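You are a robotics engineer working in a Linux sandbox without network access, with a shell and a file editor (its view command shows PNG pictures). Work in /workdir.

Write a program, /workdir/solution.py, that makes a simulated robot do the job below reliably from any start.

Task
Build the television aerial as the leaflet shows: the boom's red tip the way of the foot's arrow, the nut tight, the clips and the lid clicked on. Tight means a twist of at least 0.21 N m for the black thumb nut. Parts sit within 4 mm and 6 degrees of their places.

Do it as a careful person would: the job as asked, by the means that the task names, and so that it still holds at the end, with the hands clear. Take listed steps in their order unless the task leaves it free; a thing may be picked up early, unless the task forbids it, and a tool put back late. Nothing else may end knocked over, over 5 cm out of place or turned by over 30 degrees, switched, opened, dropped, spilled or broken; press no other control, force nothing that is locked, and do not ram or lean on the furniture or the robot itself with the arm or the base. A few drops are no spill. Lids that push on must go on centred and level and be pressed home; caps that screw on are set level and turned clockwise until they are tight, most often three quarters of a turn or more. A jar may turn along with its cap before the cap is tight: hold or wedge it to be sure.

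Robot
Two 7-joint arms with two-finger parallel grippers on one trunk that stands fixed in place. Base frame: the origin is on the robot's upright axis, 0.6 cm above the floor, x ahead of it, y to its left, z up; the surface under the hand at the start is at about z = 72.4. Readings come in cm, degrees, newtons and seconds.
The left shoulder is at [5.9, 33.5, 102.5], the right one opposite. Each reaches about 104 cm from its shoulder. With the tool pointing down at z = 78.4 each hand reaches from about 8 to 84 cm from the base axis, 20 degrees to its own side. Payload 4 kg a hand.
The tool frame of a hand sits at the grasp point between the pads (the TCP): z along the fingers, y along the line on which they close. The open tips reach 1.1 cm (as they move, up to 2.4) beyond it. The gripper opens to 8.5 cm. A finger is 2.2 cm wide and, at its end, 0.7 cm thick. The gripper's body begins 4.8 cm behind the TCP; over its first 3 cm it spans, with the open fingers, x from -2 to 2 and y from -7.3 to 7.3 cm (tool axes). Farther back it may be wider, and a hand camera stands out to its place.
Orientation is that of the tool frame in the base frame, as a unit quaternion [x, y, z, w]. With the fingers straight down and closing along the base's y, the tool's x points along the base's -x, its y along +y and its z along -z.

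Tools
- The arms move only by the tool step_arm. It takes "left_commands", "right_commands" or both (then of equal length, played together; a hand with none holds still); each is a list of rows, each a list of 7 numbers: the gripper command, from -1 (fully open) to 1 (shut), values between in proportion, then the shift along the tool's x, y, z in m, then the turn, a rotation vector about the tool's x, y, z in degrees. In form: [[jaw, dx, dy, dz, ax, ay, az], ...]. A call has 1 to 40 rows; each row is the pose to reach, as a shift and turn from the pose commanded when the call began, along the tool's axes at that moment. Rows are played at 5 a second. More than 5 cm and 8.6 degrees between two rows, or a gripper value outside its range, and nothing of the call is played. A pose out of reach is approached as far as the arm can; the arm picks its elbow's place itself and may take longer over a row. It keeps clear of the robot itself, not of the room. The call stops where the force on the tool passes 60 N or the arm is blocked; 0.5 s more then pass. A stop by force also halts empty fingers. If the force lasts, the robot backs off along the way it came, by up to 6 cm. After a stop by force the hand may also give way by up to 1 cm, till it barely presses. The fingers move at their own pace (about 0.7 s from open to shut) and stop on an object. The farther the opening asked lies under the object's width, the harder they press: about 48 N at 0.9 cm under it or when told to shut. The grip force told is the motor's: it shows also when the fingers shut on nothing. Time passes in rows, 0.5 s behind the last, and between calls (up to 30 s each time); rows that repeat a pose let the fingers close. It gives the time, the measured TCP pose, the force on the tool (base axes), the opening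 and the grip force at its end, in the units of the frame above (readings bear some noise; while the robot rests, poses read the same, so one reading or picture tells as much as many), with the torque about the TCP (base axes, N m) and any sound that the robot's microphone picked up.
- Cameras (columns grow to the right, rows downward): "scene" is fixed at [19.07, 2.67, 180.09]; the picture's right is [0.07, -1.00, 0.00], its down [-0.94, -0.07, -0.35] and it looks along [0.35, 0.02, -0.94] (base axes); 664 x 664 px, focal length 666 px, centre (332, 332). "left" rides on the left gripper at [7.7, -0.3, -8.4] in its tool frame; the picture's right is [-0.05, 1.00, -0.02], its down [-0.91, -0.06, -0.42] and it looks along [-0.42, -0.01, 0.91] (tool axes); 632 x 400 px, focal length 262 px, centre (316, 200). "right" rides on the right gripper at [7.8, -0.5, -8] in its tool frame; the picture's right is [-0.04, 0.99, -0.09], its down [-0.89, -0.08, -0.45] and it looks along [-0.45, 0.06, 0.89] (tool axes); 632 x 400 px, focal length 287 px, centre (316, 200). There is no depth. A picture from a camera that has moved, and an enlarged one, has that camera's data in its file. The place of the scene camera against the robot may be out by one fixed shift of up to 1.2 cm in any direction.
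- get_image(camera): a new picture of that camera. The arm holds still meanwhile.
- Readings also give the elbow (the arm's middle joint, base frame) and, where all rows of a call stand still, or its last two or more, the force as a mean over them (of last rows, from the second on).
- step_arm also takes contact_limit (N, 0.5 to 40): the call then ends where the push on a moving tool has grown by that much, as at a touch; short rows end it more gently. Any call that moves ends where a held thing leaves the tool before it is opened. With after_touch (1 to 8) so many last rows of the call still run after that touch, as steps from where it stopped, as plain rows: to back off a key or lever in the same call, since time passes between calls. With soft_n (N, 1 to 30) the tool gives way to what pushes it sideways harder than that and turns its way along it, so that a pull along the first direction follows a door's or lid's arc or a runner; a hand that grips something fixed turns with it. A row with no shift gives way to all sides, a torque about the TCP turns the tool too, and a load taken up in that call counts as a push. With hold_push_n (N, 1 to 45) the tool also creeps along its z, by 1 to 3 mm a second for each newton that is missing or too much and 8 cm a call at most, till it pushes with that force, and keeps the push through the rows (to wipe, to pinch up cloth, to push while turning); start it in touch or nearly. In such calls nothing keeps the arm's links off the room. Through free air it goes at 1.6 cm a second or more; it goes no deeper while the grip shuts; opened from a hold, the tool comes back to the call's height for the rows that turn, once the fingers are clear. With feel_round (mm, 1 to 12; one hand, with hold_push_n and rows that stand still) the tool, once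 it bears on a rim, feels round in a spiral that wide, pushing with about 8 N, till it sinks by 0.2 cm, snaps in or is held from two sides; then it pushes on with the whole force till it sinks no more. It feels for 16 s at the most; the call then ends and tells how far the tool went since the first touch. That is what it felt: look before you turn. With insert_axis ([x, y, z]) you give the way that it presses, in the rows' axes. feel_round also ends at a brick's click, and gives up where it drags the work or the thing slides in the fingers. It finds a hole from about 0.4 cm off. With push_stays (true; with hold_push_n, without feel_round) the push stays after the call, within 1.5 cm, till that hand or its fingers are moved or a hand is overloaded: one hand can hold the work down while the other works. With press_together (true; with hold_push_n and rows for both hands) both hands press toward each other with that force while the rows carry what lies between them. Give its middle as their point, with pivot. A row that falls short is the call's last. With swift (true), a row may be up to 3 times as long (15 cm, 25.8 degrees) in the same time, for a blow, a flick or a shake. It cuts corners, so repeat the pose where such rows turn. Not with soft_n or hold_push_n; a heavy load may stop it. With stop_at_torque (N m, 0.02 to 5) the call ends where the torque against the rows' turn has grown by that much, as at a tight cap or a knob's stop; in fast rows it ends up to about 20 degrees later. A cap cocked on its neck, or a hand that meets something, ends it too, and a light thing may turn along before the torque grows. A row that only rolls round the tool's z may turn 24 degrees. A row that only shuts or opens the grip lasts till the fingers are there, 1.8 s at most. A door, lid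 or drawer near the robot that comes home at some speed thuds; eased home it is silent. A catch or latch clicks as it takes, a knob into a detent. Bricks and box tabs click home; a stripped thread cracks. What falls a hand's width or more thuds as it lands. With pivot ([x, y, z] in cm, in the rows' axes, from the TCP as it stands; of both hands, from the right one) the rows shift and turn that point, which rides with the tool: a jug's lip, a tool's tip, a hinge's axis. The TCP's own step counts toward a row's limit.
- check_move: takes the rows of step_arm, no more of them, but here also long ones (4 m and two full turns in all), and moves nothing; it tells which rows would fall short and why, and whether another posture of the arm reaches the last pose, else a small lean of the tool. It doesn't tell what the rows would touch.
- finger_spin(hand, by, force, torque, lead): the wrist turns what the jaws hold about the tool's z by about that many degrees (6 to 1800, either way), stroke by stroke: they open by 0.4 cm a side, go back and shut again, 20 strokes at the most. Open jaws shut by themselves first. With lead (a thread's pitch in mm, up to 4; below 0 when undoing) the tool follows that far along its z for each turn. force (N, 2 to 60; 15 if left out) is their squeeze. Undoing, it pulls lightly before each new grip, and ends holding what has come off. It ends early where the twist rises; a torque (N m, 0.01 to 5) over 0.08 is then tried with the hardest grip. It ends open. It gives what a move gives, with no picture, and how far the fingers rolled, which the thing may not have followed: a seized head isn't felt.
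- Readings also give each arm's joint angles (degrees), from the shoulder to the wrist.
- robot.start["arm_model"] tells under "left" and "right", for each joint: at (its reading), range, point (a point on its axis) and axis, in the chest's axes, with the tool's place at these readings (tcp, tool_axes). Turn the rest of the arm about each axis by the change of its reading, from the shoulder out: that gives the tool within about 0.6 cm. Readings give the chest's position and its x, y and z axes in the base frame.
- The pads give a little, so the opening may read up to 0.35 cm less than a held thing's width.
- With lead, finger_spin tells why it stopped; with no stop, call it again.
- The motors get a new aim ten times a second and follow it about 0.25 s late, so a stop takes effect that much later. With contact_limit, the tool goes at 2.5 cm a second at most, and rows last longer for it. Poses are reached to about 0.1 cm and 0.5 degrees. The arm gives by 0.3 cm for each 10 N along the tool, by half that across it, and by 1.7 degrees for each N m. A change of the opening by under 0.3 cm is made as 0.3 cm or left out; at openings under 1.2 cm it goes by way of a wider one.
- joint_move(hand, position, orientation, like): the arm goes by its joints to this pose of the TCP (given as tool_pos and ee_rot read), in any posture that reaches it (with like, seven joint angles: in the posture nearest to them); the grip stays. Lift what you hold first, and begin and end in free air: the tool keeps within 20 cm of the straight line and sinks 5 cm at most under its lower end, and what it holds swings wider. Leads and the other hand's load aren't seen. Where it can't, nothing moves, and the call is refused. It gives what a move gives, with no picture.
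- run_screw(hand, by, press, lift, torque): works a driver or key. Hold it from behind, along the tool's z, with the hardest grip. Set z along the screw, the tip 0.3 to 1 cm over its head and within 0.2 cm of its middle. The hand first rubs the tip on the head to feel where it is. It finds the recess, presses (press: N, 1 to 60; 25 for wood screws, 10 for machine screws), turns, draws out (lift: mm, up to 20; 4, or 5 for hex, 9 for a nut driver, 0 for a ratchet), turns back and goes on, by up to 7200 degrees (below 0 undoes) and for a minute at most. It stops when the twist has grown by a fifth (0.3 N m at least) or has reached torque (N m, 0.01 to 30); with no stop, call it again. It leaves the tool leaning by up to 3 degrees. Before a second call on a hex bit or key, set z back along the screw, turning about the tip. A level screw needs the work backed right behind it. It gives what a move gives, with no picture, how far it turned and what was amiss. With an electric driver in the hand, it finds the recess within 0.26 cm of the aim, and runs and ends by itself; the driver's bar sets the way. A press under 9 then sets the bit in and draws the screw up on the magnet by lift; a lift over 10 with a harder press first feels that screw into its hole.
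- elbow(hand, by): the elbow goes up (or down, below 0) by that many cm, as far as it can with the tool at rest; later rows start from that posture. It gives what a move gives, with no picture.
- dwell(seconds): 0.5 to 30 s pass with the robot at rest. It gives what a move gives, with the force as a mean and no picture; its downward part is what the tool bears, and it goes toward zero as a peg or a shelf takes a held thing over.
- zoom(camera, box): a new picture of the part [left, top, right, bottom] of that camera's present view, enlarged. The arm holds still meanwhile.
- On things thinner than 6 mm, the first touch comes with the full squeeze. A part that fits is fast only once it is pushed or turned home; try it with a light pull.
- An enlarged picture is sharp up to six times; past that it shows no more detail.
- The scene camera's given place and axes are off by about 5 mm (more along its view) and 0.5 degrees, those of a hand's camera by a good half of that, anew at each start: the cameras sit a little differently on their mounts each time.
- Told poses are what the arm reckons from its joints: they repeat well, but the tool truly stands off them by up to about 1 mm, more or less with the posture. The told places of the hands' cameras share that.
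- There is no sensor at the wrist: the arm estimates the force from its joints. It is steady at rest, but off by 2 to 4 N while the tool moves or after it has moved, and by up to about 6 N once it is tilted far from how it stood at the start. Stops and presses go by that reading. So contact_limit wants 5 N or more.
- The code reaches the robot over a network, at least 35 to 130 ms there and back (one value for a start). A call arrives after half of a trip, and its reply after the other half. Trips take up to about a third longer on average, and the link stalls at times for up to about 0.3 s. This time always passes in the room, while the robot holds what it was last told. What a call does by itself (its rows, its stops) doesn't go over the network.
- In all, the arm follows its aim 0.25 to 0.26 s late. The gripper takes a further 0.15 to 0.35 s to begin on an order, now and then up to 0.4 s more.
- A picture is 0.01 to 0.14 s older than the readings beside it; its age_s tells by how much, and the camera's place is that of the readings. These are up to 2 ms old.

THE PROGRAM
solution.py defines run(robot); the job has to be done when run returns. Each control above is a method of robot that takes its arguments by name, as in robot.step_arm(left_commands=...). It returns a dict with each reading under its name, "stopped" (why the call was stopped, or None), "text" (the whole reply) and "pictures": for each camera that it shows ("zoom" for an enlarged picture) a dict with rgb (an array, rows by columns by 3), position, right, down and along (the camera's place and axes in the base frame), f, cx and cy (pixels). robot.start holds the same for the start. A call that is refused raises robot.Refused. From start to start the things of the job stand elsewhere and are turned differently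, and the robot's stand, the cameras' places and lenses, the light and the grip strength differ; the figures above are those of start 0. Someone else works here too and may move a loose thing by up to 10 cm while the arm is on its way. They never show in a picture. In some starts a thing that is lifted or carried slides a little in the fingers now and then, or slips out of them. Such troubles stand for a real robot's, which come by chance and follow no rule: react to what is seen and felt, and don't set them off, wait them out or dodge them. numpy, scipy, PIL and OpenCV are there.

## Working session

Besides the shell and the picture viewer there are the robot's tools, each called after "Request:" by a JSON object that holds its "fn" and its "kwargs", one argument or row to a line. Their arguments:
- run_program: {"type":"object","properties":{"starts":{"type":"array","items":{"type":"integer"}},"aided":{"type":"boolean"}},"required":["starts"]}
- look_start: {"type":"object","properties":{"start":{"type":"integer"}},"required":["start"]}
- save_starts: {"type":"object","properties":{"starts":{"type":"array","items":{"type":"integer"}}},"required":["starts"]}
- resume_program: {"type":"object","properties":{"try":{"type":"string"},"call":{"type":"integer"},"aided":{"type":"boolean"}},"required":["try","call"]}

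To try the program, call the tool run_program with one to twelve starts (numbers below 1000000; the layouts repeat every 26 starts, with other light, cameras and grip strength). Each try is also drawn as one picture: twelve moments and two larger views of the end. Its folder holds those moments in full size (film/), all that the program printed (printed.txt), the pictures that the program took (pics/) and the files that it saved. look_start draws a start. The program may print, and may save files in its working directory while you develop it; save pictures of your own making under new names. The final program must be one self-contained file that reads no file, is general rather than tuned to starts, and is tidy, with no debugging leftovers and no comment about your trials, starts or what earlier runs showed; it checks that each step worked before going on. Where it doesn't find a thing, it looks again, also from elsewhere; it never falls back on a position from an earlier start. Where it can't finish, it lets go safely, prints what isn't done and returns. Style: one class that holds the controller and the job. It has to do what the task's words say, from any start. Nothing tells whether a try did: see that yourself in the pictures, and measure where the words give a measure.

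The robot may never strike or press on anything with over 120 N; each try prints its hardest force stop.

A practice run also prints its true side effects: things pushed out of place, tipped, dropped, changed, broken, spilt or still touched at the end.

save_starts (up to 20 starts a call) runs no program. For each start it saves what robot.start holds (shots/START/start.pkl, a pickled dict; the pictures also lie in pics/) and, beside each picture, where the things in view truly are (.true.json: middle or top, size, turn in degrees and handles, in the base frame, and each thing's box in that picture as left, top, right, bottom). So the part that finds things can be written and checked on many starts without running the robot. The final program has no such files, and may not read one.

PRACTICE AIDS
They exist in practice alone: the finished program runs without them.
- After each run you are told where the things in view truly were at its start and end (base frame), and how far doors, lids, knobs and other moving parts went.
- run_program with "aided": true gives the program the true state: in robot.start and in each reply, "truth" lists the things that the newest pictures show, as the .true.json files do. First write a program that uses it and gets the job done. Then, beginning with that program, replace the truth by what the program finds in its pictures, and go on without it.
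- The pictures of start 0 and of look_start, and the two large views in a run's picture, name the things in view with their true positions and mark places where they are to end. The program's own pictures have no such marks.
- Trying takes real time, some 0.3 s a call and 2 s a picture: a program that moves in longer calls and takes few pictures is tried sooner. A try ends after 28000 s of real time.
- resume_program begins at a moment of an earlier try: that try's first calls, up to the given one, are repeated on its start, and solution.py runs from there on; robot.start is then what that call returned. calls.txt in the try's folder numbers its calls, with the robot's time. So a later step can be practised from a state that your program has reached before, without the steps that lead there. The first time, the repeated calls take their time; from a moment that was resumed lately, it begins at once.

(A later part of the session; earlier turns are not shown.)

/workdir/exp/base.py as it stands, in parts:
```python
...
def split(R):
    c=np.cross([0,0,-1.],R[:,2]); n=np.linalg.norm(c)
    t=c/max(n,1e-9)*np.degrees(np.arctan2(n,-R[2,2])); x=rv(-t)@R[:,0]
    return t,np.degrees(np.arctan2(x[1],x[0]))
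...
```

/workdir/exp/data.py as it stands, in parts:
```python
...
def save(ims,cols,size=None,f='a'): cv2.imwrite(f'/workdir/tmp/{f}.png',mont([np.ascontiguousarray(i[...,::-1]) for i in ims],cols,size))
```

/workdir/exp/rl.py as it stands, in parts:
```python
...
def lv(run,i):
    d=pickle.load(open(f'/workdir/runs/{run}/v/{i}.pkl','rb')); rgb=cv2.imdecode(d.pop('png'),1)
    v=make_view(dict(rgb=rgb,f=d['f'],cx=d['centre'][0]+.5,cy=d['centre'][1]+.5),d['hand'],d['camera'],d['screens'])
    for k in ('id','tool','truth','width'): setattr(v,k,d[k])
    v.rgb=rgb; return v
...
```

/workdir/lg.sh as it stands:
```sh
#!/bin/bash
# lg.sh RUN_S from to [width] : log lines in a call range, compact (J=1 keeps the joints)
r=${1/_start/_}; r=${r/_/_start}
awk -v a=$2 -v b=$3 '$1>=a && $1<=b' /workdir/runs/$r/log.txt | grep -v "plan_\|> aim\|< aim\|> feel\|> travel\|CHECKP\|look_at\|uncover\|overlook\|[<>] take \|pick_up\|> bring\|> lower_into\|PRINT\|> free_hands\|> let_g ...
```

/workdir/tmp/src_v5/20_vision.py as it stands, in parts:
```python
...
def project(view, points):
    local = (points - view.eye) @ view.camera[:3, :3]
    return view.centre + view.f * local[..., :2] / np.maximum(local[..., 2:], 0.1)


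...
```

Request:
{"fn": "run_program", "kwargs": {
  "starts": [27,28,29,30,31,32,33,35,36],
  "aided": true
}}

```text
start 27: the program ran to its end; ended at 342 s after 264 calls; force stops 0; side effects: none; picture: runs/027_start27/film.png
truly, at the start (base frame, cm): aerial foot middle [62.2, -13.0, 78.2], turned -89.0 degrees; aerial boom middle [50.3, -5.4, 75.3], turned 88.0 degrees; green balun board middle [56.5, 11.7, 75.1], turned -159.0 degrees; black thumb nut middle [75.2, -39.7, 75.2], turned -68.0 degrees; long reflector rod middle [61.1, 30.6, 75.8], turned 79.0 degrees; folded dipole loop middle [61.0, 24.0, 75.9], turned 77.0 degrees; grey dipole lid middle [60.6, 18.1, 75.0], turned 158.0 degrees; blue director rod middle [52.3, -39.8, 75.1], turned -176.0 degrees; blue director rod middle [47.1, -44.6, 75.1], turned -19.0 degrees; yellow director rod middle [71.3, -48.4, 74.5], turned -100.0 degrees; yellow director rod middle [60.5, -44.4, 75.1], turned -63.0 degrees; orange director rod middle [52.9, -29.4, 75.8], turned 84.0 degrees; orange director rod middle [70.8, -28.9, 75.1], turned 87.0 degrees; green work board middle [61.8, -5.5, 74.0], turned -92.0 degrees; aerial leaflet middle [88.3, -7.0, 86.3], turned -92.0 degrees; red valve middle [60.4, 42.6, 77.7], turned -112.0 degrees
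truly, at the end (base frame, cm): aerial foot middle [34.3, 3.2, 77.4], turned 88.0 degrees; aerial boom middle [34.3, 3.5, 79.7], turned 88.0 degrees; green balun board middle [56.5, 11.7, 75.1], turned -159.0 degrees; black thumb nut middle [74.6, -36.0, 75.7], turned -98.0 degrees; long reflector rod middle [61.2, 30.6, 75.8], turned 79.0 degrees; folded dipole loop middle [61.1, 24.0, 75.9], turned 77.0 degrees; grey dipole lid middle [60.6, 18.1, 75.0], turned 158.0 degrees; blue director rod middle [52.3, -39.8, 75.1], turned -177.0 degrees; blue director rod middle [47.1, -44.6, 75.1], turned -19.0 degrees; yellow director rod middle [71.3, -48.4, 74.5], turned -100.0 degrees; yellow director rod middle [60.5, -44.4, 75.1], turned -63.0 degrees; orange director rod middle [52.9, -29.4, 75.8], turned 84.0 degrees; orange director rod middle [70.8, -28.9, 75.1], turned 87.0 degrees; red valve middle [60.4, 42.6, 77.7], turned -112.0 degrees; tall glass valve middle [66.5, 42.4, 79.4], turned -122.0 degrees; green work board middle [61.8, -5.5, 74.0], turned -92.0 degrees
[154] boom slipped; [207] nut slipped; [230] no way to grip nut; [234] no way to grip nut; [238] no way to grip nut; [242] no way to grip nut; [246] no way to grip nut; [250] no way to grip nut; [254] no way to grip nut; [258] no way to grip nut; [262] no way to grip nut; [262] not done: nut, dipole, reflector, balun, lid, blue, blue, yellow, yellow, orange, orange; end: stage 5 calls 264 t 342.1 cpu 71 MB 372

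start 28: the program ran to its end; ended at 1277 s after 698 calls; force stops 0; side effects: none; picture: runs/027_start28/film.png
truly, at the start (base frame, cm): aerial foot middle [76.3, 19.4, 77.5], turned 95.0 degrees; aerial boom middle [60.5, 10.8, 74.5], turned 92.0 degrees; green balun board middle [65.6, 29.4, 74.3], turned -17.0 degrees; black thumb nut middle [69.7, -5.1, 74.4], turned 116.0 degrees; long reflector rod middle [80.2, 49.6, 74.3], turned 86.0 degrees; folded dipole loop middle [70.7, 44.6, 75.1], turned -71.0 degrees; grey dipole lid middle [72.8, 37.6, 74.2], turned 125.0 degrees; blue director rod middle [63.2, -17.1, 75.0], turned 93.0 degrees; blue director rod middle [84.4, -26.5, 74.3], turned -123.0 degrees; yellow director rod middle [58.9, -35.0, 73.5], turned 113.0 degrees; yellow director rod middle [61.8, -22.0, 75.0], turned 67.0 degrees; orange director rod middle [63.8, -11.4, 75.0], turned 101.0 degrees; orange director rod middle [65.1, 4.9, 74.3], turned -7.0 degrees; green work board middle [71.5, 12.3, 73.1], turned -89.0 degrees
truly, at the end (base frame, cm): aerial foot middle [45.4, 2.9, 76.7], turned 91.0 degrees; aerial boom middle [45.4, 3.2, 79.1], turned 91.0 degrees; black thumb nut middle [45.4, 2.9, 80.6], turned -165.0 degrees; long reflector rod middle [45.9, -15.5, 80.2], turned 91.0 degrees; folded dipole loop middle [45.7, -9.8, 80.3], turned -88.0 degrees; grey dipole lid middle [45.7, -9.8, 82.2], turned 92.0 degrees; blue director rod middle [45.6, -4.7, 80.2], turned 91.0 degrees; blue director rod middle [45.5, -0.5, 80.2], turned -90.0 degrees; yellow director rod middle [45.2, 11.6, 80.2], turned -88.0 degrees; yellow director rod middle [45.3, 7.2, 80.2], turned 91.0 degrees; orange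 director rod middle [44.9, 20.3, 80.2], turned 92.0 degrees; orange director rod middle [45.1, 16.0, 80.2], turned 92.0 degrees; red valve middle [66.7, 56.9, 76.9], turned -108.0 degrees; black metal valve middle [62.2, 64.4, 76.1], turned -46.0 degrees; tall glass valve middle [72.9, 57.1, 78.6], turned -118.0 degrees
[123] orange slipped; [286] reflector slipped; [398] lid slipped; [696] aerial is built; end: stage 15 calls 698 t 1276.6 cpu 81 MB 375

start 29: the program ran to its end; ended at 1280 s after 692 calls; force stops 0; side effects: none; picture: runs/027_start29/film.png
truly, at the start (base frame, cm): aerial foot middle [66.3, 17.9, 77.4], turned 136.0 degrees; aerial boom middle [50.7, 9.7, 74.5], turned 94.0 degrees; green balun board middle [56.3, 52.3, 74.0], turned -104.0 degrees; black thumb nut middle [57.8, -7.2, 74.4], turned -148.0 degrees; long reflector rod middle [59.7, 46.9, 74.3], turned -74.0 degrees; folded dipole loop middle [59.6, 41.7, 75.2], turned 94.0 degrees; grey dipole lid middle [64.1, 36.2, 74.2], turned -160.0 degrees; blue director rod middle [55.4, -18.6, 75.0], turned -120.0 degrees; blue director rod middle [69.4, -31.9, 73.7], turned -106.0 degrees; yellow director rod middle [68.7, -12.4, 75.0], turned 82.0 degrees; yellow director rod middle [51.1, -31.7, 74.0], turned -86.0 degrees; orange director rod middle [58.2, -14.9, 75.0], turned 86.0 degrees; orange director rod middle [72.1, -19.1, 75.0], turned 50.0 degrees; green work board middle [61.9, 10.9, 73.2], turned -86.0 degrees; red valve middle [55.0, 58.5, 77.0], turned -106.0 degrees
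truly, at the end (base frame, cm): aerial foot middle [35.1, 2.9, 76.7], turned 95.0 degrees; aerial boom middle [35.1, 3.2, 79.0], turned 94.0 degrees; black thumb nut middle [35.1, 2.9, 80.3], turned 98.0 degrees; long reflector rod middle [36.5, -14.7, 80.0], turned 94.0 degrees; folded dipole loop middle [36.1, -9.3, 80.1], turned 95.0 degrees; grey dipole lid middle [36.1, -9.3, 81.9], turned 95.0 degrees; blue director rod middle [35.7, -4.3, 80.0], turned -85.0 degrees; blue director rod middle [35.4, -0.4, 80.0], turned -86.0 degrees; yellow director rod middle [34.8, 7.1, 80.0], turned 95.0 degrees; yellow director rod middle [34.5, 11.2, 80.0], turned -85.0 degrees; orange director rod middle [34.2, 15.4, 80.0], turned 95.0 degrees; orange director rod middle [33.9, 19.6, 80.0], turned 95.0 degrees; red valve middle [55.0, 58.5, 77.0], turned -106.0 degrees; black metal valve middle [50.1, 63.8, 76.2], turned 1.0 degrees; tall glass valve middle [61.2, 58.9, 78.7], turned -116.0 degrees; gold valve middle [54.1, 70.5, 77.0], turned -76.0 degrees
[111] boom slipped; [268] reflector slipped; [349] lid slipped; [480] blue slipped; [632] orange slipped; [690] aerial is built; end: stage 15 calls 692 t 1280.1 cpu 100 MB 355

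start 30: the program ran to its end; ended at 1573 s after 785 calls; force stops 0; side effects: none; picture: runs/027_start30/film.png
truly, at the start (base frame, cm): aerial foot middle [69.2, 17.0, 79.0], turned -11.0 degrees; aerial boom middle [56.9, 13.1, 75.8], turned 96.0 degrees; green balun board middle [61.8, 34.7, 75.6], turned 151.0 degrees; black thumb nut middle [68.3, -26.5, 74.9], turned 9.0 degrees; long reflector rod middle [60.1, 55.9, 75.6], turned -92.0 degrees; folded dipole loop middle [65.1, 45.3, 76.5], turned 93.0 degrees; grey dipole lid middle [68.8, 39.7, 75.5], turned -130.0 degrees; blue director rod middle [62.9, -12.3, 76.3], turned 99.0 degrees; blue director rod middle [80.8, -27.8, 74.8], turned 123.0 degrees; yellow director rod middle [66.2, -4.6, 75.6], turned 40.0 degrees; yellow director rod middle [62.0, -21.5, 76.3], turned 109.0 degrees; orange director rod middle [53.6, -7.5, 74.8], turned -176.0 degrees; orange director rod middle [79.9, -8.0, 75.6], turned -124.0 degrees; green work board middle [67.5, 14.5, 74.4], turned -84.0 degrees
truly, at the end (base frame, cm): aerial foot middle [42.2, 2.9, 78.2], turned 95.0 degrees; aerial boom middle [42.1, 3.3, 80.7], turned 96.0 degrees; black thumb nut middle [42.2, 2.9, 82.2], turned 13.0 degrees; long reflector rod middle [44.1, -16.3, 81.8], turned -84.0 degrees; folded dipole loop middle [43.5, -10.3, 82.0], turned 96.0 degrees; grey dipole lid middle [43.5, -10.3, 84.0], turned -84.0 degrees; blue director rod middle [43.0, -4.9, 81.8], turned 96.0 degrees; blue director rod middle [42.5, -0.6, 81.8], turned -84.0 degrees; yellow director rod middle [41.7, 7.5, 81.8], turned -85.0 degrees; yellow director rod middle [41.3, 12.1, 81.8], turned 96.0 degrees; orange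 director rod middle [40.8, 16.7, 81.8], turned -84.0 degrees; orange director rod middle [40.4, 21.3, 81.8], turned 96.0 degrees; red valve middle [59.3, 61.8, 78.2], turned -104.0 degrees; black metal valve middle [58.7, 67.9, 78.0], turned -44.0 degrees; tall glass valve middle [70.5, 61.9, 79.4], turned -148.0 degrees
[113] orange slipped; [222] nut slipped; [301] dipole slipped; [460] lid slipped; [636] yellow slipped; [784] aerial is built; end: stage 15 calls 785 t 1573.2 cpu 134 MB 330

start 31: the program ran to its end; ended at 1498 s after 831 calls; force stops 0; side effects: none; picture: runs/027_start31/film.png
truly, at the start (base frame, cm): aerial foot middle [70.3, 8.3, 77.1], turned 98.0 degrees; aerial boom middle [52.8, 5.3, 73.9], turned 88.0 degrees; green balun board middle [71.2, 46.9, 73.7], turned 109.0 degrees; black thumb nut middle [56.7, -8.5, 73.9], turned -71.0 degrees; long reflector rod middle [64.2, 43.2, 74.5], turned 75.0 degrees; folded dipole loop middle [71.1, 31.9, 74.6], turned -113.0 degrees; grey dipole lid middle [60.2, 21.6, 73.6], turned 135.0 degrees; blue director rod middle [54.3, -29.8, 73.8], turned 5.0 degrees; blue director rod middle [61.6, -20.4, 73.8], turned 83.0 degrees; yellow director rod middle [70.3, -20.0, 74.5], turned -13.0 degrees; yellow director rod middle [37.9, -11.8, 73.0], turned 179.0 degrees; orange director rod middle [57.0, -18.0, 74.5], turned 83.0 degrees; orange director rod middle [75.3, -36.2, 73.4], turned -135.0 degrees; green work board middle [63.5, 6.7, 72.5], turned -92.0 degrees
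truly, at the end (base frame, cm): aerial foot middle [36.7, 3.0, 76.3], turned 88.0 degrees; aerial boom middle [36.7, 3.3, 78.8], turned 88.0 degrees; black thumb nut middle [36.7, 3.0, 80.3], turned 37.0 degrees; long reflector rod middle [35.9, -16.1, 79.9], turned 88.0 degrees; folded dipole loop middle [36.1, -10.3, 80.1], turned -92.0 degrees; grey dipole lid middle [36.1, -10.3, 82.0], turned 88.0 degrees; blue director rod middle [36.4, -4.9, 79.9], turned -92.0 degrees; blue director rod middle [36.5, -0.6, 79.9], turned -92.0 degrees; yellow director rod middle [37.1, 12.0, 79.9], turned -92.0 degrees; yellow director rod middle [36.9, 7.5, 79.9], turned -92.0 degrees; orange director rod middle [37.2, 16.6, 79.9], turned 88.0 degrees; orange director rod middle [37.4, 21.1, 79.9], turned -92.0 degrees; red valve middle [56.0, 52.6, 75.7], turned -166.0 degrees; black metal valve middle [62.0, 60.8, 76.1], turned -52.0 degrees; tall glass valve middle [72.9, 55.0, 77.4], turned -156.0 degrees
[126] boom slipped; [267] fingers missed reflector; [272] reflector isn't where it was; [302] reflector slipped; [371] balun slipped; [419] lid slipped; [575] yellow has shifted in fingers; [682] orange slipped; [767] no way to grip orange; [829] aerial is built; end: stage 15 calls 831 t 1497.7 cpu 95 MB 424

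start 32: the program ran to its end; ended at 853 s after 468 calls; force stops 0; side effects: none; picture: runs/027_start32/film.png
truly, at the start (base frame, cm): aerial foot middle [70.0, 14.4, 78.8], turned 76.0 degrees; aerial boom middle [59.5, 5.5, 75.6], turned 89.0 degrees; green balun board middle [62.6, 28.7, 75.4], turned 65.0 degrees; black thumb nut middle [66.5, -34.6, 74.8], turned -151.0 degrees; long reflector rod middle [70.2, 48.1, 74.7], turned -100.0 degrees; folded dipole loop middle [70.9, 35.9, 76.3], turned 100.0 degrees; grey dipole lid middle [73.2, 29.9, 75.3], turned 92.0 degrees; blue director rod middle [57.4, -27.4, 76.2], turned -84.0 degrees; blue director rod middle [78.9, -20.4, 75.4], turned 52.0 degrees; yellow director rod middle [79.3, -30.9, 75.4], turned -44.0 degrees; yellow director rod middle [60.3, -21.8, 76.2], turned -70.0 degrees; orange director rod middle [62.0, -17.3, 76.2], turned 105.0 degrees; orange director rod middle [63.9, -7.1, 75.4], turned 3.0 degrees; green work board middle [69.4, 5.7, 74.2], turned -93.0 degrees
truly, at the end (base frame, cm): aerial foot middle [41.6, 3.1, 78.0], turned 87.0 degrees; aerial boom middle [41.7, 3.3, 80.5], turned 87.0 degrees; green balun board middle [62.7, 28.7, 75.4], turned 65.0 degrees; black thumb nut middle [41.6, 3.1, 82.0], turned -162.0 degrees; long reflector rod middle [68.7, 49.3, 74.7], turned -80.0 degrees; folded dipole loop middle [41.0, -10.2, 81.7], turned 87.0 degrees; grey dipole lid middle [73.3, 29.9, 75.3], turned 92.0 degrees; blue director rod middle [57.4, -27.0, 76.2], turned -109.0 degrees; blue director rod middle [79.0, -20.4, 75.4], turned 51.0 degrees; yellow director rod middle [79.4, -30.9, 75.4], turned -45.0 degrees; yellow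 director rod middle [60.4, -21.8, 76.2], turned -70.0 degrees; orange director rod middle [62.1, -17.3, 76.2], turned 105.0 degrees; orange director rod middle [64.0, -7.1, 75.4], turned 3.0 degrees; red valve middle [68.4, 53.9, 77.9], turned -113.0 degrees; black metal valve middle [68.6, 59.8, 77.7], turned -53.0 degrees; tall glass valve middle [74.5, 53.6, 79.6], turned -123.0 degrees
[170] nut slipped; [193] blue isn't where it was; [254] dipole slipped; [320] reflector slipped; [352] reflector isn't where it seemed; [438] no way to grip reflector; [442] no way to grip reflector; [446] no way to grip reflector; [450] no way to grip reflector; [454] no way to grip reflector; [458] no way to grip reflector; [462] no way to grip reflector; [466] no way to grip reflector; [466] not done: reflector, balun, lid, blue, blue, yellow, yellow, orange, orange; end: stage 7 calls 468 t 853.1 cpu 261 MB 422

start 33: the program ran to its end; ended at 1564 s after 905 calls; force stops 0; side effects: none; picture: runs/027_start33/film.png
truly, at the start (base frame, cm): aerial foot middle [66.3, 4.6, 78.7], turned 147.0 degrees; aerial boom middle [52.3, 3.2, 75.4], turned 95.0 degrees; green balun board middle [55.1, 23.7, 75.2], turned -169.0 degrees; black thumb nut middle [63.1, -25.9, 75.4], turned 104.0 degrees; long reflector rod middle [63.7, 43.6, 76.0], turned -90.0 degrees; folded dipole loop middle [61.0, 37.0, 76.1], turned 102.0 degrees; grey dipole lid middle [62.6, 29.7, 75.1], turned -170.0 degrees; blue director rod middle [41.7, -23.3, 74.5], turned 169.0 degrees; blue director rod middle [70.9, -29.3, 76.0], turned 105.0 degrees; yellow director rod middle [72.7, -18.2, 76.0], turned 132.0 degrees; yellow director rod middle [61.0, -37.5, 75.2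], turned -85.0 degrees; orange director rod middle [51.4, -36.1, 75.2], turned -175.0 degrees; orange director rod middle [73.6, -24.2, 76.0], turned 96.0 degrees; green work board middle [63.2, 4.5, 74.0], turned -85.0 degrees; aerial leaflet middle [90.3, 6.9, 86.2], turned -85.0 degrees; tall glass valve middle [61.9, 52.5, 79.6], turned -115.0 degrees
truly, at the end (base frame, cm): aerial foot middle [36.0, 3.1, 77.9], turned 95.0 degrees; aerial boom middle [35.9, 3.3, 80.4], turned 95.0 degrees; black thumb nut middle [36.0, 3.1, 81.9], turned -68.0 degrees; long reflector rod middle [37.8, -16.3, 81.5], turned -84.0 degrees; folded dipole loop middle [37.2, -10.3, 81.7], turned 96.0 degrees; grey dipole lid middle [37.2, -10.3, 83.7], turned -84.0 degrees; blue director rod middle [36.7, -4.9, 81.5], turned -85.0 degrees; blue director rod middle [36.3, -0.6, 81.5], turned 96.0 degrees; yellow director rod middle [35.5, 7.6, 81.5], turned 95.0 degrees; yellow director rod middle [35.1, 12.2, 81.5], turned -85.0 degrees; orange director rod middle [34.7, 16.8, 81.5], turned -84.0 degrees; orange director rod middle [34.2, 21.3, 81.5], turned 95.0 degrees; black metal valve middle [55.1, 58.0, 77.7], turned -45.0 degrees; tall glass valve middle [61.9, 52.5, 79.6], turned -115.0 degrees; gold valve middle [54.5, 64.1, 77.9], turned -75.0 degrees; bulbous glass valve middle [60.8, 64.7, 79.6], turned -60.0 degrees
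[109] fingers missed blue; [114] blue isn't where it was; [144] boom slipped; [235] nut slipped; [240] nut isn't where it was; [278] nut isn't where it was; [314] nut isn't where it was; [341] nut slipped; [444] reflector slipped; [594] blue slipped; [789] orange slipped; [903] aerial is built; end: stage 15 calls 905 t 1563.7 cpu 130 MB 414

start 35: the program ran to its end; ended at 1666 s after 925 calls; force stops 0; side effects: none; picture: runs/027_start35/film.png
truly, at the start (base frame, cm): aerial foot middle [75.5, -8.8, 78.0], turned 89.0 degrees; aerial boom middle [59.5, 2.1, 74.6], turned 84.0 degrees; green balun board middle [68.1, 6.7, 74.4], turned 129.0 degrees; black thumb nut middle [63.7, -34.9, 74.6], turned 173.0 degrees; long reflector rod middle [72.9, 40.4, 75.2], turned 125.0 degrees; folded dipole loop middle [78.6, 25.7, 75.4], turned -113.0 degrees; grey dipole lid middle [70.7, 15.6, 74.3], turned -106.0 degrees; blue director rod middle [59.8, -29.2, 75.2], turned -95.0 degrees; blue director rod middle [71.9, -34.5, 74.5], turned -19.0 degrees; yellow director rod middle [75.0, -24.6, 75.2], turned 84.0 degrees; yellow director rod middle [48.3, -15.7, 73.7], turned -174.0 degrees; orange director rod middle [61.2, -23.2, 75.2], turned 80.0 degrees; orange director rod middle [62.4, -37.9, 74.5], turned -109.0 degrees; green work board middle [70.5, 1.3, 73.2], turned -96.0 degrees
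truly, at the end (base frame, cm): aerial foot middle [43.6, 3.4, 77.2], turned 83.0 degrees; aerial boom middle [43.7, 3.6, 79.8], turned 82.0 degrees; black thumb nut middle [43.6, 3.4, 81.4], turned 160.0 degrees; long reflector rod middle [40.9, -16.5, 81.0], turned 83.0 degrees; folded dipole loop middle [41.8, -10.4, 81.1], turned -98.0 degrees; grey dipole lid middle [41.8, -10.4, 83.2], turned -98.0 degrees; blue director rod middle [42.5, -4.9, 81.0], turned 82.0 degrees; blue director rod middle [43.1, -0.4, 81.0], turned -99.0 degrees; yellow director rod middle [44.9, 12.7, 81.0], turned 82.0 degrees; yellow director rod middle [44.3, 8.0, 81.0], turned -98.0 degrees; orange director rod middle [45.6, 17.4, 81.0], turned 82.0 degrees; orange director rod middle [46.2, 22.1, 81.0], turned 83.0 degrees; black metal valve middle [68.0, 53.1, 76.2], turned 0.0 degrees; red valve middle [72.1, 49.3, 77.0], turned -116.0 degrees; green work board middle [70.5, 1.3, 73.2], turned -96.0 degrees
[229] dipole slipped; [364] balun slipped; [423] lid slipped; [449] no way to grip lid; [468] lid isn't where it was; [576] blue slipped; [599] orange isn't where it was; [685] blue slipped; [846] orange slipped; [923] aerial is built; end: stage 15 calls 925 t 1665.8 cpu 116 MB 413

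start 36: the program ran to its end; ended at 425 s after 341 calls; force stops 0; side effects: none; picture: runs/027_start36/film.png
truly, at the start (base frame, cm): aerial foot middle [69.9, 8.7, 78.4], turned -40.0 degrees; aerial boom middle [52.8, 6.1, 75.2], turned 93.0 degrees; green balun board middle [58.2, 29.7, 75.1], turned -2.0 degrees; black thumb nut middle [59.4, 21.7, 75.2], turned -161.0 degrees; long reflector rod middle [63.6, 45.9, 75.1], turned 75.0 degrees; folded dipole loop middle [62.6, 39.3, 76.0], turned -91.0 degrees; grey dipole lid middle [69.0, 31.5, 75.0], turned -145.0 degrees; blue director rod middle [57.2, -16.6, 75.8], turned 94.0 degrees; blue director rod middle [78.7, -29.5, 75.1], turned -110.0 degrees; yellow director rod middle [74.9, -15.9, 75.1], turned -159.0 degrees; yellow director rod middle [42.5, -15.2, 74.3], turned -111.0 degrees; orange director rod middle [56.1, -21.7, 75.8], turned 88.0 degrees; orange director rod middle [62.5, -34.0, 74.9], turned -88.0 degrees; green work board middle [63.5, 6.8, 73.9], turned -87.0 degrees; red valve middle [58.2, 54.8, 77.6], turned -107.0 degrees; tall glass valve middle [64.2, 55.0, 79.2], turned -117.0 degrees
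truly, at the end (base frame, cm): aerial foot middle [36.8, 3.5, 77.7], turned 93.0 degrees; aerial boom middle [36.8, 3.8, 80.2], turned 93.0 degrees; green balun board middle [58.2, 29.7, 75.1], turned -2.0 degrees; black thumb nut middle [63.4, 22.7, 75.7], turned 33.0 degrees; long reflector rod middle [63.6, 45.9, 75.1], turned 95.0 degrees; folded dipole loop middle [62.6, 39.3, 76.0], turned -91.0 degrees; grey dipole lid middle [69.0, 31.5, 75.0], turned -145.0 degrees; blue director rod middle [57.2, -16.5, 75.8], turned 89.0 degrees; blue director rod middle [78.7, -29.4, 75.1], turned -112.0 degrees; yellow director rod middle [74.9, -15.9, 75.1], turned -160.0 degrees; yellow director rod middle [67.5, -24.6, 75.1], turned -73.0 degrees; orange director rod middle [56.2, -21.7, 75.8], turned 88.0 degrees; orange director rod middle [62.6, -34.1, 74.9], turned -87.0 degrees; red valve middle [58.2, 54.8, 77.6], turned -107.0 degrees; black metal valve middle [57.9, 60.6, 77.4], turned -47.0 degrees; tall glass valve middle [64.2, 55.0, 79.2], turned -117.0 degrees
[113] yellow slipped; [214] fingers missed nut; [219] nut isn't where it was; [249] nut slipped; [273] nut isn't where it was; [295] no way to grip nut; [299] no way to grip nut; [304] no way to grip nut; [308] no way to grip nut; [316] nut isn't where it was; [339] no way to grip nut; [339] not done: nut, dipole, reflector, balun, lid, blue, blue, yellow, yellow, orange, orange; end: stage 5 calls 341 t 425.2 cpu 68 MB 412
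```

```bash
cd /workdir && ./lg.sh 027_27 205 236 230 | grep -v "joint\|\. [lr] "; echo; ./lg.sh 027_36 247 340 230 | grep -v "joint\|\. [lr] \|park\|withdraw\|recover\|place_foot\|install"
```

```text
205 DROP nutP(74.87 -38.25 92.23 y1.0 t0.6)
207 RAISE the nut slipped out of the fingers
207 > recover
207 > withdraw
208 > hunt nutP(69.21 -32.55 92.23 y1.4 t0.6)
208 > views_over [ 69.21 -32.55 92.23]
227 < views_over [view view view]
227 find nut [215,221,227] None nutP(81.84 -3.09 76.21 y171.9 t97.8) ERR [ 6.42 33.06 0.39] yaw 171.9/-98.0 tilt 97.8/90 z [73.9,77.6] cpu 1
227 > install nut@0
227 > place_foot
227 > fetch nut P(34.39 3.28 80.33 y87.8 t0.1)
227 > move_aside nutP(81.84 -3.09 76.21 y171.9 t97.8)
228 > inspect right nutP(81.84 -3.09 76.21 y171.9 t97.8)
230 refit nutP(81.78 -3.22 76.31 y172.2 t98.1) sc 0.70 ERR [ 6.35 32.92 0.49] yaw 172.2/-98.0 tilt 98.1/90 z [73.9,77.6] sc 0.70 n140 mv [-0.07 -0.13 0.1 ] 0.4 sc 0.63 n130 mv [-0.2 0.04 0.04] 0.4
230 RAISE no way to grip the nut
230 > recover
230 > withdraw
231 > install nut@0
231 > place_foot
231 > fetch nut P(34.39 3.28 80.33 y87.8 t0.1)
231 > move_aside nutP(81.78 -3.22 76.31 y172.2 t98.1)
232 > inspect right nutP(81.78 -3.22 76.31 y172.2 t98.1)
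234 refit nutP(81.75 -3.18 76.38 y172.3 t98.0) sc 0.72 ERR [ 6.32 32.97 0.56] yaw 172.3/-98.0 tilt 98.0/90 z [73.9,77.6] sc 0.72 n140 mv [-0.03 0.05 0.07] 0.2 sc 0.64 n130 mv [-0.19 0.03 -0.05] 0.3
234 RAISE no way to grip the nut
234 > recover
234 > withdraw
235 > install nut@0
235 > place_foot
235 > fetch nut P(34.39 3.28 80.33 y87.8 t0.1)
235 > move_aside nutP(81.75 -3.18 76.38 y172.3 t98.0)
236 > inspect right nutP(81.75 -3.18 76.38 y172.3 t98.0)

247 DROP nutP(61.84 24.48 83.66 y-0.9 t3.2)
249 RAISE the nut slipped out of the fingers
250 > hunt nutP(55.96 18.89 83.69 y11.5 t7.1)
250 > views_over [55.96 18.89 83.69]
269 < views_over [view view view]
269 find nut [257,263,269] None nutP(86.28 -11.18 74.12 y88.7 t87.4) ERR [ 22.91 -32.96 -1.54] yaw 88.7/33.0 tilt 87.4/90 z [73.9,77.5] cpu 1
269 > fetch nut P(36.82 3.39 80.75 y93.1 t0.1)
269 > move_aside nutP(86.28 -11.18 74.12 y88.7 t87.4)
271 > inspect right nutP(86.28 -11.18 74.12 y88.7 t87.4)
273 refit nutP(85.58 -10.94 74.55 y86.0 t95.8) sc 0.42 ERR [ 22.23 -32.72 -1.24] yaw 86.0/33.0 tilt 95.8/90 z [73.9,77.5] sc 0.32 n144 mv [-0.21 0.45 -0.1 ] 3.5 sc 0.32 n184 mv [-0.52 -0.54 0.83] 14.6 sc 0.42 n146 mv [-0.49 -0.21 
273 RAISE the nut isnt where it was
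274 > hunt nutP(86.28 -11.18 74.12 y88.7 t87.4)
274 > views_over [ 86.28 -11.18 74.12]
292 < views_over [view view view]
292 find nut [280,286,292] None nutP(83.25 -5.84 75.78 y0.5 t78.4) ERR [ 20.76 -28.53 0.27] yaw 0.5/33.0 tilt 78.4/90 z [73.9,77.5] cpu 1
292 > fetch nut P(36.82 3.39 80.75 y93.1 t0.1)
292 > move_aside nutP(83.25 -5.84 75.78 y0.5 t78.4)
293 > inspect right nutP(83.25 -5.84 75.78 y0.5 t78.4)
295 refit nutP(83.28 -6.15 76.92 y-1.7 t68.5) sc 0.48 ERR [ 20.74 -28.93 1.56] yaw -1.7/33.0 tilt 68.5/90 z [73.9,77.5] sc 0.44 n186 mv [-0.09 -0.04 0.06] 1.5 sc 0.45 n146 mv [-0.65 0.3 0.45] 6.7 sc 0.48 n184 mv [ 0.12 -0.27 1.08]
295 RAISE no way to grip the nut
296 > fetch nut P(36.82 3.39 80.75 y93.1 t0.1)
296 > move_aside nutP(83.28 -6.15 76.92 y-1.7 t68.5)
297 > inspect right nutP(83.28 -6.15 76.92 y-1.7 t68.5)
299 refit nutT(84.86 -6.81 78.07 y-177 l-76,6) sc 0.56 ERR [ 20.56 -29.44 2.15] yaw -2.6/33.0 tilt 103.4/90 z [73.9,77.5] sc 0.54 n184 mv [-0.1 -0.01 0.05] 1.0 sc 0.56 n156 mv [-0.43 -0.41 0.27] 9.0 sc 0.48 n182 mv [-0.38 0.02 0.2
299 RAISE no way to grip the nut
300 > fetch nut P(36.82 3.39 80.75 y93.1 t0.1)
300 > move_aside nutT(84.86 -6.81 78.07 y-177 l-76,6)
302 > inspect right nutT(84.86 -6.81 78.07 y-177 l-76,6)
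304 refit nutP(84.67 -6.74 78.05 y-0.9 t99.4) sc 0.67 ERR [ 20.35 -29.42 2.19] yaw -0.9/33.0 tilt 99.4/90 z [73.9,77.5] sc 0.67 n144 mv [-0.19 0.07 -0.02] 4.6 sc 0.68 n112 mv [ 0.8 0.18 -2.47] 5.4
304 RAISE no way to grip the nut
305 > fetch nut P(36.82 3.39 80.75 y93.1 t0.1)
305 > move_aside nutP(84.67 -6.74 78.05 y-0.9 t99.4)
306 > inspect right nutP(84.67 -6.74 78.05 y-0.9 t99.4)
308 refit nutP(83.64 -6.57 77.76 y0.6 t94.0) sc 0.75 ERR [ 19.31 -29.28 1.99] yaw 0.6/33.0 tilt 94.0/90 z [73.9,77.5] sc 0.75 n132 mv [-1.03 0.17 -0.29] 5.8 sc 0.66 n140 mv [-0.2 -0.01 -0.12] 0.5
308 RAISE no way to grip the nut
309 > fetch nut P(36.82 3.39 80.75 y93.1 t0.1)
309 > move_aside nutP(83.64 -6.57 77.76 y0.6 t94.0)
310 > inspect right nutP(83.64 -6.57 77.76 y0.6 t94.0)
312 refit nutP(83.06 -5.53 79.50 y0.9 t95.1) sc 0.75 ERR [ 18.74 -28.23 3.72] yaw 0.9/33.0 tilt 95.1/90 z [73.9,77.5] sc 0.59 n144 mv [-0.41 0.01 0.02] 1.2 sc 0.59 n136 mv [-0.35 0.49 1.53] 0.3 sc 0.75 n138 mv [-0.16 1.04 1.73] 0.
314 > inspect left nutP(83.06 -5.53 79.50 y0.9 t95.1)
316 refit nutP(83.08 -5.61 79.87 y0.9 t93.6) sc 0.45 ERR [ 18.75 -28.32 4.12] yaw 0.9/33.0 tilt 93.6/90 z [73.9,77.5] sc 0.45 n124 mv [ 0.02 -0.09 0.37] 1.5 sc 0.39 n137 mv [0.54 0.38 1.02] 6.9 sc 0.42 n130 mv [-0.39 -0. 0.52] 12.
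316 RAISE the nut isnt where it was
317 > hunt nutP(83.06 -5.53 79.50 y0.9 t95.1)
317 > views_over [83.06 -5.53 79.5 ]
336 < views_over [view view view]
336 find nut [324,330,336] None nutP(83.05 -6.75 76.80 y2.1 t77.6) ERR [ 20.56 -29.44 1.3 ] yaw 2.1/33.0 tilt 77.6/90 z [73.9,77.5] cpu 1
336 > fetch nut P(36.82 3.39 80.75 y93.1 t0.1)
336 > move_aside nutP(83.05 -6.75 76.80 y2.1 t77.6)
337 > inspect right nutP(83.05 -6.75 76.80 y2.1 t77.6)
339 refit nutP(83.26 -7.30 75.21 y1.6 t81.8) sc 0.72 ERR [ 20.78 -29.98 -0.36] yaw 1.6/33.0 tilt 81.8/90 z [73.9,77.5] sc 0.61 n144 mv [-0.04 -0.39 -0.03] 3.6 sc 0.55 n142 mv [-0.22 -0.84 -1.43] 5.0 sc 0.72 n126 mv [ 0.25 -0.16 -1
339 RAISE no way to grip the nut
340 > leave left
340 > leave right
```

```bash
cd /workdir && ./lg.sh 027_33 233 372 230 | grep -v "joint\|\. [lr] \|park\|withdraw\|recover\|place_foot\|install"; cat exp/why.py exp/ck.py
```

```text
233 DROP nutP(41.17 0.59 83.77 y29.6 t0.5)
235 RAISE the nut slipped out of the fingers
238 > inspect left nutP(36.20 2.94 81.05 y95.0 t0.6)
240 refit nutP(35.62 2.98 81.12 y95.0 t0.7) sc 0.36 ERR [-3.67 0.47 6.06] yaw 95.0/154.0 tilt 0.7/0 z [75.1,77.0] sc 0.36 n132 mv [-0.58 0.04 0.07] 1.1 sc 0.31 n184 mv [ 0.53 0.2 -0.36] 5.6 sc 0.34 n144 mv [-0.06 0.31 0.25] 4.0
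240 RAISE the nut isnt where it was
241 > hunt nutP(36.20 2.94 81.05 y95.0 t0.6)
241 > views_over [36.2 2.94 81.05]
261 < views_over [view view view]
261 find nut [249,255,261] None nutP(37.22 6.52 79.37 y-171.7 t81.5) ERR [-3. 3.92 3.51] yaw -171.7/154.0 tilt 81.5/0 z [75.1,77.0] cpu 2
261 > fetch nut P(36.20 2.94 80.75 y95.0 t0.6)
261 > draw_aerial_from nutP(37.22 6.52 79.37 y-171.7 t81.5)
261 > carry_foot P(33.55 -23.37 73.34 y95.0 t0.6)
262 > inspect right footP(36.28 2.97 73.46 y95.0 t0.6)
264 refit footP(36.30 2.75 73.68 y94.9 t0.3) sc 0.75 ERR [ 0.07 -0.05 -0. ] yaw 94.9/95.0 tilt 0.3/0 z [73.6,82.1] sc 0.75 n379 mv [ 0.02 -0.22 0.22] 0.4
264 refit nutP(37.22 6.52 79.37 y-171.7 t81.5) False sc 0.24 n23 mv [ 0.03 -0. 0.01] 0.1 ERR [-3. 3.92 3.51] yaw -171.7/154.0 tilt 81.5/0 z [75.1,77.0]
264 > close_on right footP(36.30 2.75 73.68 y94.9 t0.3) 24 1.50
274 refit_aerial sc 0.73 n619 mv [-0.3 -0.16 0.32] 0.1 [ERR [ 0.03 -0.03 0.05] yaw 94.8/95.0 tilt 0.9/0 z [79.4,81.4]]
274 > move_aside nutP(37.22 6.52 79.37 y-171.7 t81.5)
276 > inspect left nutP(37.22 6.52 79.37 y-171.7 t81.5)
278 refit nutP(35.37 6.96 79.34 y-173.6 t90.7) sc 0.21 ERR [-0.3 30.47 3.33] yaw -173.6/154.0 tilt 90.7/0 z [75.1,77.0] sc 0.24 n182 mv [ 0.05 -0.01 -0.02] 0.5 sc 0.21 n162 mv [ 0.36 0.7 -0.33] 7.4 sc 0.22 n180 mv [ 0.42 0.83 -0.0
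278 RAISE the nut isnt where it was
279 > hunt nutP(37.22 6.52 79.37 y-171.7 t81.5)
279 > views_over [37.22 6.52 79.37]
297 < views_over [view view view]
297 find nut [285,291,297] None NONE cpu 2
297 find nut [285,291,297] 1.2491999999999999 nutP(36.44 -23.22 75.31 y-0.0 t1.3) ERR [-0.14 0.17 0.24] yaw -0.0/154.0 tilt 1.3/0 z [75.1,77.0] cpu 3
297 > carry_foot P(33.25 -23.53 73.67 y95.0 t0.6) P(33.25 -23.53 73.67 y95.2 t0.0) P(36.02 3.00 73.74 y95.2 t0.0)
299 > inspect right footP(33.25 -23.53 73.67 y95.0 t0.6)
301 refit footP(33.22 -23.35 73.74 y94.9 t0.1) sc 0.78 ERR [ 0.02 -0.04 0.05] yaw 94.9/95.0 tilt 0.1/0 z [73.6,82.1] sc 0.78 n376 mv [-0.02 0.18 0.07] 0.6
301 refit nutP(36.51 -23.40 75.38 y-0.0 t1.3) True sc 0.66 n71 mv [ 0.07 -0.17 0.07] 0.1 ERR [-0.07 -0.01 0.32] yaw -0.0/154.0 tilt 1.3/0 z [75.1,77.0]
301 > close_on right footP(33.22 -23.35 73.74 y94.9 t0.1) 26 1.50
311 refit_aerial sc 0.79 n624 mv [-0. -0. 0.02] 0.1 [ERR [ 0.02 -0. 0.07] yaw 95.2/95.0 tilt 0.9/0 z [79.4,81.4]]
311 > fetch nut P(36.02 3.00 81.04 y95.3 t0.1)
312 > inspect right nutP(36.51 -23.40 75.38 y-0.0 t1.3)
314 refit nutP(36.58 -23.47 75.37 y-0.0 t1.4) sc 0.19 ERR [ -2.8 -26.38 0.3 ] yaw -0.0/155.0 tilt 1.4/0 z [75.1,77.0] sc 0.19 n130 mv [ 0.07 -0.07 -0.01] 0.1 sc 0.18 n182 mv [ 0.9 -0.05 -0.4 ] 0.8 sc 0.19 n130 mv [ 0.82 0.58 -0.31
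314 RAISE the nut isnt where it was
315 > hunt nutP(36.51 -23.40 75.38 y-0.0 t1.3)
315 > views_over [ 36.51 -23.4 75.38]
333 < views_over [view view view]
333 find nut [321,327,333] None NONE cpu 2
333 find nut [321,327,333] 1.2491999999999999 nutP(39.41 2.92 75.17 y0.0 t1.8) ERR [ 0.01 -0.01 0.1 ] yaw 0.0/155.0 tilt 1.8/0 z [75.1,77.0] cpu 2
333 > fetch nut P(36.02 3.00 81.04 y95.3 t0.1)
335 > inspect left nutP(39.41 2.92 75.17 y0.0 t1.8)
337 refit nutP(39.33 2.97 75.22 y0.0 t0.7) sc 0.83 ERR [-0.07 0.06 0.15] yaw 0.0/155.0 tilt 0.7/0 z [75.1,77.0] sc 0.83 n131 mv [-0.08 0.05 0.05] 1.3 sc 0.56 n184 mv [0. 0. 0.21] 0.4
337 > close_on left nutP(39.33 2.97 75.22 y0.0 t0.7) 108 1.50
341 RAISE the nut slipped out of the fingers
342 > hunt nutP(39.34 3.01 78.64 y-0.3 t0.7)
342 > views_over [39.34 3.01 78.64]
361 < views_over [view view view]
361 find nut [349,355,361] None NONE cpu 2
361 find nut [349,355,361] 1.2491999999999999 nutP(39.93 3.10 75.23 y0.1 t3.5) ERR [-0. 0.06 0.16] yaw 0.1/163.0 tilt 3.5/0 z [75.1,77.0] cpu 0
361 > fetch nut P(36.02 3.00 81.04 y95.3 t0.1)
362 > inspect left nutP(39.93 3.10 75.23 y0.1 t3.5)
364 refit nutP(39.93 3.06 75.23 y0.0 t1.0) sc 0.80 ERR [0.03 0.04 0.17] yaw 0.0/163.0 tilt 1.0/0 z [75.1,77.0] sc 0.80 n132 mv [ 0. -0.04 0. ] 2.8 sc 0.54 n184 mv [0.01 0.01 0.2 ] 0.9
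364 > close_on left nutP(39.93 3.06 75.23 y0.0 t1.0) 108 1.50
368 < fetch left
368 > seat left nut@0
372 refit_held nutP(35.96 3.01 83.95 y5.2 t0.1) sc 0.85 n104 mv [ 0. 0. -0.09] 0.1 sc 0.85 n106 mv [-0.02 0. -0.12] 0.1 ERR [-0.04 0. 0.09] yaw 5.2/168.0 tilt 0.1/1 z [83.9,85.8]
372 refit_aerial sc 0.86 n647 mv [-0.06 0. -0.02] 0.1 [ERR [-0.04 -0.01 0.05] yaw 95.3/95.0 tilt 0.7/0 z [79.4,81.4]]
372 refit footP(35.90 3.05 73.75 y95.5 t0.2) True sc 0.86 n318 mv [-0.04 0.07 0.02] 0.2 ERR [ 0.01 -0.04 0.07] yaw 95.5/95.0 tilt 0.2/0 z [73.6,82.1]
from ck import *
from ck import _log, _print
import collections; LM=float(os.environ.get("LM",.15))
def why(run,n,kind):
    b=ck(run,n); _log[:]=[open('/dev/null','w')]
    for part in b.parts:
        if part.kind!=kind or part.built: continue
        _print(run,n,brief(part),'board',brief(b.board.pose),b.board.half,'in board',carry(inv(b.board.pose),part.pose[:3,3]),'low',carry(part.pose,part.model.points)[:,2].min())
        ways=grips(kind,b.scale)
        for hand,arm in b.arms.items():
            T=part.pose@ways.poses
            st=posture(arm,T)
            _print(hand,'arm',arm.upper,arm.fore,arm.wrist,arm.shoulder,'min reach',st.reach.min())
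            for lean in (42,62,80):
                e=effort(arm,T,lean); idx=np.flatnonzero(e<np.inf); c=collections.Counter()
                for i in idx:
                    grip,opening=ways.poses[i],ways.widths[i]+0.9; pose=part.pose
                    sunk = b.board.pose[2, 3] - carry(pose, part.model.points)[:, 2].min()
                    ground = [b.floor(np.clip(sunk - BOARD_THICKNESS, 0, MAT_THICKNESS)),
                      body(b.board.model, b.board.pose @ shift(z=-np.clip(sunk, 0, 0.3) * (sunk < 0.4)))]
                    hands = [body(hand_model(round(opening, 1)), pose @ grip @ shift(z=-back)) for back in (0, 1.5, 4)]
                    r=[]
                    if clearance(hands[:1],ground[:1],LM)<LM: r.append('floor')
                    if clearance(hands[:1],ground[1:],LM)<LM: r.append('board')
                    if clearance(hands[:1],[body(part.model,pose)],.1)<.1: r.append('self')
                    for o in b.obstacles(part):
                        if clearance(hands,[o],1.0)<.1: r.append(getattr(o,'kind','room'))
                    c[tuple(r)]+=1
                _print('  lean',lean,len(idx),dict(c))
if __name__=='__main__':
    for a in sys.argv[1:]:
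        r,n,k=a.split(':'); why(r,int(n),k)
"""a Dev object from a checkpoint: ck('018_11',154, hand poses from log)"""
from rl import *
exec(compile(open('/workdir/exp/dev.py').read(),'dev','exec'))
def ck(run,n):
    run=run.replace('_','_start'); os.makedirs('/workdir/tmp/ck',exist_ok=True); os.chdir('/workdir/tmp/ck'); _me.clear(); _log[:]=[sys.stdout]
    b=Dev.__new__(Dev); vars(b).update(vars(lc(run,n))); b.depth=0; _me.append(b)
    b.last=getattr(b,'lastread',{'time':0})
    upgrade(b.board,b.room,*b.parts,*b.reserved); return b
```

```bash
cd /workdir/exp && cat > crop.py <<'E'
"""crop.py run:view:x,y,z ... : crops round a point"""
from rl import *
ims=[]
for a in sys.argv[1:]:
    run,ids,p=a.split(':'); run=run.replace('_','_start'); p=np.array(eval(p),float)
    for i in ids.split(','):
        v=lv(run,i); c=project(v,p); r=7*v.f/np.linalg.norm(p-v.eye)
        ims.append(cv2.resize(cv2.getRectSubPix(v.rgb,(int(2*r),)*2,tuple(map(float,c))),(300,300),interpolation=cv2.INTER_CUBIC))
save(ims,min(len(ims),3 if len(ims)%3==0 else 4))
E
python3 crop.py 027_27:215,221,227:75.4,-36.1,75.8 027_36:257,263,269:63.4,21.8,75.7 027_33:249,255,261:40.2,2.6,76
```

```text
(no output)
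```

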